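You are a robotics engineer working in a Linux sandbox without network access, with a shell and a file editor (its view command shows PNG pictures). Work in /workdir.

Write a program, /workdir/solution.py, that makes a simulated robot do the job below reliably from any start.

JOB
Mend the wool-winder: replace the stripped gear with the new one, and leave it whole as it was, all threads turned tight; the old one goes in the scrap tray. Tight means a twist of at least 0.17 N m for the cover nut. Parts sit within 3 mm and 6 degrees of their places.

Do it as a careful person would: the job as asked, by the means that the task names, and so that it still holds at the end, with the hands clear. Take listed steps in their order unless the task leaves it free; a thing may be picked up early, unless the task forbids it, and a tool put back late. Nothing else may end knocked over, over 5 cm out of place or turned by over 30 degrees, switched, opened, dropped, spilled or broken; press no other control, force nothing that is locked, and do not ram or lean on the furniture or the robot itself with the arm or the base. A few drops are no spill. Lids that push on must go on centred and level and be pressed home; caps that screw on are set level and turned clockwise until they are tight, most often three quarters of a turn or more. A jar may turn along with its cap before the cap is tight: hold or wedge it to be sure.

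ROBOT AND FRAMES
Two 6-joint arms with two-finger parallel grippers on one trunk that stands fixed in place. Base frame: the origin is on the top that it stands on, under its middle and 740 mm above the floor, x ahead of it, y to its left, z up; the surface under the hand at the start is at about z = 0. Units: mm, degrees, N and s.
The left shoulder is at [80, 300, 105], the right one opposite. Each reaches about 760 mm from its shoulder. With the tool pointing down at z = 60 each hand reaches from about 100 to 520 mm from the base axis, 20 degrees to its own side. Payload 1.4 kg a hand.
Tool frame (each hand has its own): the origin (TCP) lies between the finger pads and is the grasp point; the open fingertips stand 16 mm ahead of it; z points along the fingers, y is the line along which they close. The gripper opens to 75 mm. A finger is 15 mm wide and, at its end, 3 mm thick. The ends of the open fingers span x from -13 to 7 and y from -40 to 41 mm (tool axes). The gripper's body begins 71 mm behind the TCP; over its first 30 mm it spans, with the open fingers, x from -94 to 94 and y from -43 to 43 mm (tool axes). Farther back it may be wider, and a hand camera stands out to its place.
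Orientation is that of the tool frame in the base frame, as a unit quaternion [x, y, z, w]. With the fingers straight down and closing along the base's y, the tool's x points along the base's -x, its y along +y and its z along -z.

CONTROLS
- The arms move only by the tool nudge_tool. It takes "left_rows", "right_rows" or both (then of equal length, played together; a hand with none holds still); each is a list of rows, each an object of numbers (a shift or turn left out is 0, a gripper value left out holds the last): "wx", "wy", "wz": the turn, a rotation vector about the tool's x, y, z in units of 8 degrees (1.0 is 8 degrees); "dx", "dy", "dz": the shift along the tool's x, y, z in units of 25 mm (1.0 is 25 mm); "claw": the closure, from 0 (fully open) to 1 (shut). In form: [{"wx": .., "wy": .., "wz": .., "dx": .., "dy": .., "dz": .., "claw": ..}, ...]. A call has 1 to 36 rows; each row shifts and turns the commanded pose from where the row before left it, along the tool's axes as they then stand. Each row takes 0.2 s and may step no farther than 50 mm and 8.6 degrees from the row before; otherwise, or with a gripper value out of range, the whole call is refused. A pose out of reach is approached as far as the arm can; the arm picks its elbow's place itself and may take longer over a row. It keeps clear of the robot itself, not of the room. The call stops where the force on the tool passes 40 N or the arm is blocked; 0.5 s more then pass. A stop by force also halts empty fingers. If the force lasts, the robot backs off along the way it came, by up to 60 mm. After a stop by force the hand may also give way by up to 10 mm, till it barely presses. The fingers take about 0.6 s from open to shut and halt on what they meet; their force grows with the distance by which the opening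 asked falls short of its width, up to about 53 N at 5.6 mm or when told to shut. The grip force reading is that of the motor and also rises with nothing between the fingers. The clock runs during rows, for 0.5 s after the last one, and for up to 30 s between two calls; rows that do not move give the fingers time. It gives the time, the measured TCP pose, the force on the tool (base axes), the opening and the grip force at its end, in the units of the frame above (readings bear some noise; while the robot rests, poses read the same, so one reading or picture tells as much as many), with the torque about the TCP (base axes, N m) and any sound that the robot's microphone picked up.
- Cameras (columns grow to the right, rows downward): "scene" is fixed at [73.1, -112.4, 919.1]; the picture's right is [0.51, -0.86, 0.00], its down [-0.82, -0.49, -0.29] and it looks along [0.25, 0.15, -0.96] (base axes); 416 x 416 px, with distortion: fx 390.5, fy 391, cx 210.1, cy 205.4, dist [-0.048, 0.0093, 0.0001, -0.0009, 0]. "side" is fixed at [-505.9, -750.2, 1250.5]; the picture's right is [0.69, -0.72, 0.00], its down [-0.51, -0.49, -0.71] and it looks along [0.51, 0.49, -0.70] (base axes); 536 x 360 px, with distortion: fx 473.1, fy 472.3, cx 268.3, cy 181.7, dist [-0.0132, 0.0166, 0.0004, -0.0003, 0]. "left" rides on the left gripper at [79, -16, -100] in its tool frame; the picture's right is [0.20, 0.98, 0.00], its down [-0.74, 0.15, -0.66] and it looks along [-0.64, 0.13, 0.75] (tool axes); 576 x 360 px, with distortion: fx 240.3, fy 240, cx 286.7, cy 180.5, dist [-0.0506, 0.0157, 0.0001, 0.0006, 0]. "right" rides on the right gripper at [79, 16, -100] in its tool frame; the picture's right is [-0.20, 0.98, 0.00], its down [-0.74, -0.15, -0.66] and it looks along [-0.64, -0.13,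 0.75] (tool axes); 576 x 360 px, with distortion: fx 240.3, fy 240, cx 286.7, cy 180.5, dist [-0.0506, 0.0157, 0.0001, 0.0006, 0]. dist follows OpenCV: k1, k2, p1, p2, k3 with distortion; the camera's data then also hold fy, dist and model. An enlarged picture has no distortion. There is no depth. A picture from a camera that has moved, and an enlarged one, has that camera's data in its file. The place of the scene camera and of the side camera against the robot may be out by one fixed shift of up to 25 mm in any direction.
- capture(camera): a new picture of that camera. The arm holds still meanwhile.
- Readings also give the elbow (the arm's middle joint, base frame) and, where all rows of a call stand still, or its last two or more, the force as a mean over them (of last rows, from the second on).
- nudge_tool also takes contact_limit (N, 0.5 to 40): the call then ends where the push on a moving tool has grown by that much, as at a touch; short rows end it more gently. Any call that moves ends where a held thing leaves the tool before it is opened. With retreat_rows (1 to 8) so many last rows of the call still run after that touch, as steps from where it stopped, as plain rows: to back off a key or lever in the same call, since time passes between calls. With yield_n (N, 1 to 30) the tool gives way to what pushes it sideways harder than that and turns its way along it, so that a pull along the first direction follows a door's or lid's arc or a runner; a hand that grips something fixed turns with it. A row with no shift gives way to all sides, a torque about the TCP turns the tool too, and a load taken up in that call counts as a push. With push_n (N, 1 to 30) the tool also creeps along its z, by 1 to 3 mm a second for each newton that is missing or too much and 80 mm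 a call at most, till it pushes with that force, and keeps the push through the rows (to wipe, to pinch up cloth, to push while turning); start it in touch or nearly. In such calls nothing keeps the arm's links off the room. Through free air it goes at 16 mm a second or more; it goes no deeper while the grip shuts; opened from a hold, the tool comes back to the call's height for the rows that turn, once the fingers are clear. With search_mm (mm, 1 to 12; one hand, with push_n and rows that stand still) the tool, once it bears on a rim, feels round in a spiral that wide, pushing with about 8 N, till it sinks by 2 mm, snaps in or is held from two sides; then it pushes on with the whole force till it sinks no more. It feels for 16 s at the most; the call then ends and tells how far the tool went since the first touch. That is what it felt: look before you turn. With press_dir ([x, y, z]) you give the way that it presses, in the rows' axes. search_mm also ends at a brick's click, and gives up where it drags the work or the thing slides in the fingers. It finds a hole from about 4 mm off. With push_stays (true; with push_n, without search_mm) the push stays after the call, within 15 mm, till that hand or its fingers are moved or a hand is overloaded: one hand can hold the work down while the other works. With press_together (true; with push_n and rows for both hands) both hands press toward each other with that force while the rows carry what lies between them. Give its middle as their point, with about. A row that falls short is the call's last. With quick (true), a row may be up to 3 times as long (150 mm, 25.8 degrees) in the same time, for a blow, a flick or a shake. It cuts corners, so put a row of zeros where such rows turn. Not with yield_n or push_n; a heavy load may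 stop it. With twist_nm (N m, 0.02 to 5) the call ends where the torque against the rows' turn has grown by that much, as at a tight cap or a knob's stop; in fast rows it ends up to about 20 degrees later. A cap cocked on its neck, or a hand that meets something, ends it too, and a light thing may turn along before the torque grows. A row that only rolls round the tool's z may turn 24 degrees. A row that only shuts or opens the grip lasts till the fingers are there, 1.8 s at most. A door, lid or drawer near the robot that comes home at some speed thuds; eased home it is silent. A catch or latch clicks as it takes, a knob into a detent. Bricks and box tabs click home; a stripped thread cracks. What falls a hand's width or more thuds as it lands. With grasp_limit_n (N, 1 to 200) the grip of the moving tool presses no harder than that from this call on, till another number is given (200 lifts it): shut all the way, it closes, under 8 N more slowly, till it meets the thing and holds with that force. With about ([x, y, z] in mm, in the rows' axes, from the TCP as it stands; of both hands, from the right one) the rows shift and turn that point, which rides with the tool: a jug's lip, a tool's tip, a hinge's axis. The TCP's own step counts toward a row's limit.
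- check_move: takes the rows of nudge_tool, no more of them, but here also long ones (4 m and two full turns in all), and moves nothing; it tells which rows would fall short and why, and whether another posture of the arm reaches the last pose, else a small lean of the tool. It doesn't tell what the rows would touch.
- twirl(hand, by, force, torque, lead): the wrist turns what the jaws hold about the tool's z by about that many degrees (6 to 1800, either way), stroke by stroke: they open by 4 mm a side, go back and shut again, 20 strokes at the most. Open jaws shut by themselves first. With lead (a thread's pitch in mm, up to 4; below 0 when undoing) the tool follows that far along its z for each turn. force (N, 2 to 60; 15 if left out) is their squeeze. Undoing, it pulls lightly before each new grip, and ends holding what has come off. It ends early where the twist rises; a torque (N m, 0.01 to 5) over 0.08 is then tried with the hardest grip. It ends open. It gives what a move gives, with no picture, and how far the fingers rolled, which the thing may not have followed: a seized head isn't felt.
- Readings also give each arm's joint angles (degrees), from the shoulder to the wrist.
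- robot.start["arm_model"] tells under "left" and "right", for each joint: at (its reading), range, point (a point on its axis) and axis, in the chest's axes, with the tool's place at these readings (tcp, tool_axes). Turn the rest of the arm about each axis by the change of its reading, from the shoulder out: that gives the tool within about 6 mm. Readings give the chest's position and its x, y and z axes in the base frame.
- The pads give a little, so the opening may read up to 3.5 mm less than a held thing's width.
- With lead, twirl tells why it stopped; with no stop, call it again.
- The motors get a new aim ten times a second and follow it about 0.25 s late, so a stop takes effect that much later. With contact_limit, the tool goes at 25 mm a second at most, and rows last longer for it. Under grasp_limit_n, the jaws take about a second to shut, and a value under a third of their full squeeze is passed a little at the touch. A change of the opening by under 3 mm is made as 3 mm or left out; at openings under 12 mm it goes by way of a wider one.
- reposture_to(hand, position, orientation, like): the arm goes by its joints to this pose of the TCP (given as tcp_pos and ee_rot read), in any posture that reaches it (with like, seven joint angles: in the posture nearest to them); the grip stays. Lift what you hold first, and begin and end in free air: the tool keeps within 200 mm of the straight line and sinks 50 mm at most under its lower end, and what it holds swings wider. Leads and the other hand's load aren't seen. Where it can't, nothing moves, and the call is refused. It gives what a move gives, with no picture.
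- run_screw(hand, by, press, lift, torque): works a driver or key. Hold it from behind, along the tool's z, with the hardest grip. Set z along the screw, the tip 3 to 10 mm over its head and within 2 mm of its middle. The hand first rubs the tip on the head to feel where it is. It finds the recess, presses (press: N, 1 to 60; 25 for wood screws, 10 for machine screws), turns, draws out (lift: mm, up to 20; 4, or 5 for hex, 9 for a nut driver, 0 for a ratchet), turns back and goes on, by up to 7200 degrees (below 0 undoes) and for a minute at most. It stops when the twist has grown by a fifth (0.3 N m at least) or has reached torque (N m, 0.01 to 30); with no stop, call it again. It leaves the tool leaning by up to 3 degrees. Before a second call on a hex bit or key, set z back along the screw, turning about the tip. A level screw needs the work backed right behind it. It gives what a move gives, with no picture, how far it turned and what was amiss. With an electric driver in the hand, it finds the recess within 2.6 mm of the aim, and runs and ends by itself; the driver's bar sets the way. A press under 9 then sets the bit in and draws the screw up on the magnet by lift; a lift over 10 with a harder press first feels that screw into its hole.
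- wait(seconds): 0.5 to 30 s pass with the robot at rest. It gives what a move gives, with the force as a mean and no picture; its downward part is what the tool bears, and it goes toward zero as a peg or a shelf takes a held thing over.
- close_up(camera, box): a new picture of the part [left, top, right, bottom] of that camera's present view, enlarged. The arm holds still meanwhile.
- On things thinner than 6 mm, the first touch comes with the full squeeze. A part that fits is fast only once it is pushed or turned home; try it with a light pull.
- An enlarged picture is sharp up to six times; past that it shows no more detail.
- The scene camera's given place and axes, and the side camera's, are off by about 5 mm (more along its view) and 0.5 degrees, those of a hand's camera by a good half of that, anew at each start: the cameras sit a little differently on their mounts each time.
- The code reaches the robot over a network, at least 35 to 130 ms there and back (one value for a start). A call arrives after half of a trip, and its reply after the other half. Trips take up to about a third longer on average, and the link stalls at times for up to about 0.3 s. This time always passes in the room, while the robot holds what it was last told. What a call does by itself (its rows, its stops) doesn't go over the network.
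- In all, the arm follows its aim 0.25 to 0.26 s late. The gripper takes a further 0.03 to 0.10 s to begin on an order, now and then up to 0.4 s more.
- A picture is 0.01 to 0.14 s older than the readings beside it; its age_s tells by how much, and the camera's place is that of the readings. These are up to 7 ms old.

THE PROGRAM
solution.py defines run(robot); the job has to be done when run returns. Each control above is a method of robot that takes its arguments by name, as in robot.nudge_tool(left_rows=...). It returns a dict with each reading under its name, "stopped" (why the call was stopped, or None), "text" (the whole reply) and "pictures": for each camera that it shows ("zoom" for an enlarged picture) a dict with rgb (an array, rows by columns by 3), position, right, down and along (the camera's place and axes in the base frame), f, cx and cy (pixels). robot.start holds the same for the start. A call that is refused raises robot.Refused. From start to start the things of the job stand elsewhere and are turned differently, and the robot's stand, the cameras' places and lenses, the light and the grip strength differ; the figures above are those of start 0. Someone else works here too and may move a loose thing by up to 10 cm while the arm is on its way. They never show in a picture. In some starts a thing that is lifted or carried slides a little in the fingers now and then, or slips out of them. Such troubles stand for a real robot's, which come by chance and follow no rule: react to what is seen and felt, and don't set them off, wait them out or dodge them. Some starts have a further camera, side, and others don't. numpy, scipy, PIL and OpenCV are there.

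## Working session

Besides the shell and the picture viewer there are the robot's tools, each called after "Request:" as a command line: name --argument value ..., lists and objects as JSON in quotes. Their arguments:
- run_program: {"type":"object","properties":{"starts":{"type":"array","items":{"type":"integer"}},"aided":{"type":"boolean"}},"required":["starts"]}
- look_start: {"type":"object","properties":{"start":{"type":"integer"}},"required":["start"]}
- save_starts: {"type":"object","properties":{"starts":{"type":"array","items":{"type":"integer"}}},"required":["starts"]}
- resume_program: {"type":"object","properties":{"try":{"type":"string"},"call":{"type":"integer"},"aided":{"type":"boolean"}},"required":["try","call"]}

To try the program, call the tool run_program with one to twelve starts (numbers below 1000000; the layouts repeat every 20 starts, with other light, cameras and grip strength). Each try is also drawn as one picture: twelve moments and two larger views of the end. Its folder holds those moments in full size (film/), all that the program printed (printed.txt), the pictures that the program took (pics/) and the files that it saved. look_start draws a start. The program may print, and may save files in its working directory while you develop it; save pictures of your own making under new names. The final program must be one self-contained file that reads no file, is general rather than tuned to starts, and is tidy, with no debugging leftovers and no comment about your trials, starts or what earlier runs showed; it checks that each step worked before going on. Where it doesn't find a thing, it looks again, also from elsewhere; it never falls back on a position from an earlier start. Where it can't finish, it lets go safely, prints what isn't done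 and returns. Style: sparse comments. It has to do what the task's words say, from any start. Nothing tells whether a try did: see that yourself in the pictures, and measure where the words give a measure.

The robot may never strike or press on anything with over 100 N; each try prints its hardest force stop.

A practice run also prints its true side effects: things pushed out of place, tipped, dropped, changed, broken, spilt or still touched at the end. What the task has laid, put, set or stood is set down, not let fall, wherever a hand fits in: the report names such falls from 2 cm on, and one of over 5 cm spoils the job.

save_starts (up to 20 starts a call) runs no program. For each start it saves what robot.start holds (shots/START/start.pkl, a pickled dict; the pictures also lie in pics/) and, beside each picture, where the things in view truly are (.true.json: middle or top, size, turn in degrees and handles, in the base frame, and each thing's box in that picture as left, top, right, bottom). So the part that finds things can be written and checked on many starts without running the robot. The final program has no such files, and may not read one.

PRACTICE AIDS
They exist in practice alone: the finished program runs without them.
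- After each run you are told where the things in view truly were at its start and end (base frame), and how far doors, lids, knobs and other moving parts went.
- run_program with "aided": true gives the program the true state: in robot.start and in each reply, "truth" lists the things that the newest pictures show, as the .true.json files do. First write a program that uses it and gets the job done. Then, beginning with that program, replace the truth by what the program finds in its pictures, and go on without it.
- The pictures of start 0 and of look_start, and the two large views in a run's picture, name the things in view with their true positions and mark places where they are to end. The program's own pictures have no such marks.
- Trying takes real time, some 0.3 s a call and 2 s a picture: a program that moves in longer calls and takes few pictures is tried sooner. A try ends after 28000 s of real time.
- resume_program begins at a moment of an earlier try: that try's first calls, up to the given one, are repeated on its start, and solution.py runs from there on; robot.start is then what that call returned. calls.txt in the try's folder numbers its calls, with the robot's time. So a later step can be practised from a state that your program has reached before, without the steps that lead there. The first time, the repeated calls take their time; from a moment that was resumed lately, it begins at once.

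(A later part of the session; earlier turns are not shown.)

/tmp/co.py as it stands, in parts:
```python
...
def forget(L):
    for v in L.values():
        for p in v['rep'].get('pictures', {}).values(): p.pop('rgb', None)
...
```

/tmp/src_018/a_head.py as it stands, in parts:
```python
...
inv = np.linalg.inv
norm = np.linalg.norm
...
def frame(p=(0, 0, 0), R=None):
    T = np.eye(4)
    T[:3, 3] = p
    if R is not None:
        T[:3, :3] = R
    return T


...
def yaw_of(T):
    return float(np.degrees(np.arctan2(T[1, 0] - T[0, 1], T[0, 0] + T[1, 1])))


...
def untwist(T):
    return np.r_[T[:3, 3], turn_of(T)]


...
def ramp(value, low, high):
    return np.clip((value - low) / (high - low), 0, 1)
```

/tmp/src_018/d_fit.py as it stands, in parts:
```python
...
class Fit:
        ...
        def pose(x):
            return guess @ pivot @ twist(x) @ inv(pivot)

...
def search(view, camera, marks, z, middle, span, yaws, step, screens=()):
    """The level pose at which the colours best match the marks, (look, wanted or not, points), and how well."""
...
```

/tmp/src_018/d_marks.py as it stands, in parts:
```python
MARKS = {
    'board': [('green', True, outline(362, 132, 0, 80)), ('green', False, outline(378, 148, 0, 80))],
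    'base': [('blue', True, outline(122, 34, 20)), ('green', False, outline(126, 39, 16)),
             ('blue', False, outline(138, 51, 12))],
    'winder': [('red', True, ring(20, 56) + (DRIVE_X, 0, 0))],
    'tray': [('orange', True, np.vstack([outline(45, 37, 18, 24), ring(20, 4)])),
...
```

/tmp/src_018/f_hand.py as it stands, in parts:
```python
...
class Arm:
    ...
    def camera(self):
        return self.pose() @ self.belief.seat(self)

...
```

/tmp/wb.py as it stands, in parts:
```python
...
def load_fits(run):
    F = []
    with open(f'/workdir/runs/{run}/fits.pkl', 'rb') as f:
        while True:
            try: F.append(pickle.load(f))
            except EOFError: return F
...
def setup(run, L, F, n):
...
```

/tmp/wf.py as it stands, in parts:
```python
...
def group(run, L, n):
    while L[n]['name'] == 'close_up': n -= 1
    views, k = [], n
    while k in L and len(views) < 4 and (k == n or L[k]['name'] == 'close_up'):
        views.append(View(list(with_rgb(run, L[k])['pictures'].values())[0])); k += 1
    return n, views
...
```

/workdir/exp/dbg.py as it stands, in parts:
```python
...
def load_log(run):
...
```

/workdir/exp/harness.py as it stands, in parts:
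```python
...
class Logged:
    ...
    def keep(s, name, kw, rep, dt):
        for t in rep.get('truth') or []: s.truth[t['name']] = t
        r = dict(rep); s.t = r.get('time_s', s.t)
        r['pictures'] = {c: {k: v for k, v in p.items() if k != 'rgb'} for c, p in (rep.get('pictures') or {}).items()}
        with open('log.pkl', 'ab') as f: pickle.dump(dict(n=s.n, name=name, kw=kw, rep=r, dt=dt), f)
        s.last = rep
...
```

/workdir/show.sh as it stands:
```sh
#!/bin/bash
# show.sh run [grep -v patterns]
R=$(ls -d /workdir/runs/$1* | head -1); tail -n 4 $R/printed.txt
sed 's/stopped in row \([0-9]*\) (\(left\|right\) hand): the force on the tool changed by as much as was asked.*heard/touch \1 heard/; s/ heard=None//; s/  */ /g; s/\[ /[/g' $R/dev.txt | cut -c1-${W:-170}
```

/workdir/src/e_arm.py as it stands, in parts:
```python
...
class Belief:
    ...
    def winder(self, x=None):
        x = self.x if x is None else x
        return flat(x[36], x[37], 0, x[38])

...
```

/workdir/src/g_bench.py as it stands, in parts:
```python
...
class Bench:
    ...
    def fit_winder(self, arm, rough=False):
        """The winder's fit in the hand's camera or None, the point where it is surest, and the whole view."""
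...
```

```bash
cd /workdir; cat > /tmp/wb3.py <<'EOF'
# winder fits (both hands) under likeness variants
exec(open('/tmp/co.py').read().split("if __name__ == '__main__':\n  for run")[0])
from multiprocessing import Pool
_l = likeness; RAMP = [0.9, 1.1]
def likeness(look, rgb):
    r, g, b = (rgb[..., i] + 8.0 for i in range(3))
    if look == 'blue': return ramp(b / g, *RAMP) * ramp(b / r, 1.15, 1.45)
    return _l(look, rgb)
def one(run):
    global Fit
    out = []; L = {l['n']: l for l in load_log(run)}; F = load_fits(run)
    ns = [n for n, l in L.items() if l['name'] == 'capture' and l['kw']['camera'] in ('left', 'right') and all(n + k in L and L[n + k]['name'] == 'close_up' for k in (1, 2, 3))]
    for n in ns[:5:2] + ns[5::9]:
        n, views = group(run, L, n); job = setup(run, L, F, n); arm = getattr(job, L[n]['kw']['camera'])
        if norm((arm.pose() - job.belief.winder())[:2, 3]) > 200 or n < 60 and 0: continue
        arm.look = lambda *a, **k: views; arm.read = views[0].T @ inv(arm.mount); row = []
        for r in ((0.9, 1.1), (1.0, 1.2)):
            RAMP[:] = r; keep = []; F_ = Fit
            def Fit(*a, **k):
                keep.append(F_(*a, **k)); keep[-1].real = keep[-1].match; keep[-1].match = 1; return keep[-1]
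            _, c, _ = job.fit_winder(arm); Fit = F_; f = keep[0]
            gap = untwist(inv(job.belief.winder() @ frame(c)) @ arm.camera() @ f.T @ frame(c))
            s = search(views[0], arm.camera(), MARKS['base'], 0, job.belief.winder()[:2, 3], (20, 20), yaw_of(job.belief.winder()) + np.linspace(-11, 11, 13), 4)
            row.append(np.r_[f.real, gap, s[1], norm((s[0] - job.belief.winder())[:2, 3])])
        out.append((run, n, arm.name, np.array(row))); forget(L)
    return out
R = sum(Pool(2).map(one, sys.argv[1:], 1), []); pickle.dump(R, open('/tmp/wb3.pkl', 'wb'))
A = np.array([r[3] for r in R]); ok = A[:, 0, 0] > 0.45
print(len(A), ok.sum())
for k in (0, 1): print(np.percentile(A[ok, k, 0], [0, 5, 10, 25, 50, 75]), 'gap', np.sqrt(np.median(A[ok, k, 1:7] ** 2, 0)), np.percentile(np.abs(A[ok, k, 1:7]), 95, axis=0), 'search', np.percentile(A[ok, k, 7], [5, 50]), np.percentile(A[ok, k, 8], [50, 90, 100]))
for i in np.argsort(A[:, 1, 0] - A[:, 0, 0])[:10]: print(R[i][:3], A[i, :, 0], A[i, 0, 1:7], A[i, 1, 1:7])
EOF
time OMP_NUM_THREADS=1 timeout 570 python3 /tmp/wb3.py $(cd runs; ls -d 018_start* 019_start* | grep -v png)
```

```text
176 171
[0.49 0.6  0.64 0.7  0.74 0.77] gap [0.36 0.26 0.22 0.1  0.1  0.09] [1.99 1.45 1.7  0.63 0.41 0.48] search [0.34 0.58] [ 3.94  6.67 19.41]
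[0.48 0.61 0.65 0.7  0.74 0.77] gap [0.35 0.27 0.23 0.09 0.1  0.09] [1.45 1.34 1.53 0.63 0.37 0.37] search [0.33 0.55] [ 3.59  6.67 16.75]
('019_start111', 1287, 'left') [0.76 0.65] [ 1.25  0.3   1.26  1.21 -0.22  0.1 ] [ 1.16  0.3   1.25  1.2  -0.22  0.1 ]
('019_start101', 1134, 'left') [0.78 0.77] [-0.15 -0.24 -0.02  0.14  0.22  0.02] [-0.19 -0.24 -0.1   0.38  0.28 -0.05]
('019_start101', 356, 'left') [0.87 0.86] [-0.44 -0.71  0.85  0.83 -0.17  0.02] [-0.53 -0.83  0.64  0.82 -0.13  0.01]
('018_start58', 31, 'right') [0.7  0.69] [ 0.57  1.76 -0.24 -0.03 -0.03 -0.12] [ 0.4   1.71 -0.36  0.   -0.03 -0.15]
('019_start104', 1186, 'left') [0.76 0.75] [-0.59  1.21 -1.25  0.02 -0.32  0.06] [-0.24  1.5  -1.93 -0.06 -0.54 -0.03]
('019_start102', 54, 'right') [0.5  0.49] [-0.99 -0.08 -0.56  0.06  0.12 -0.07] [-1.06 -0.09 -0.61  0.05  0.13 -0.06]
('018_start25', 1013, 'left') [0.78 0.77] [-0.06  0.56 -0.05 -0.35 -0.04  0.06] [ 0.1   0.62 -0.18 -0.41 -0.09  0.03]
('018_start54', 338, 'left') [0.76 0.75] [-0.57 -0.16  0.04  0.22 -0.04 -0.11] [-0.91 -0.55 -0.06  1.14 -0.14 -0.29]
('019_start107', 686, 'left') [0.69 0.68] [ 0.46 -0.79 -0.24  0.17 -0.17  0.02] [ 0.55 -0.8  -0.4   0.22 -0.22  0.05]
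('019_start109', 522, 'left') [0.49 0.48] [ 0.21  0.09 -0.3   0.25 -0.01  0.12] [ 0.13  0.29 -0.77  0.31  0.05  0.15]
real	2m41.756s
user	5m3.259s
sys	0m1.353s
```

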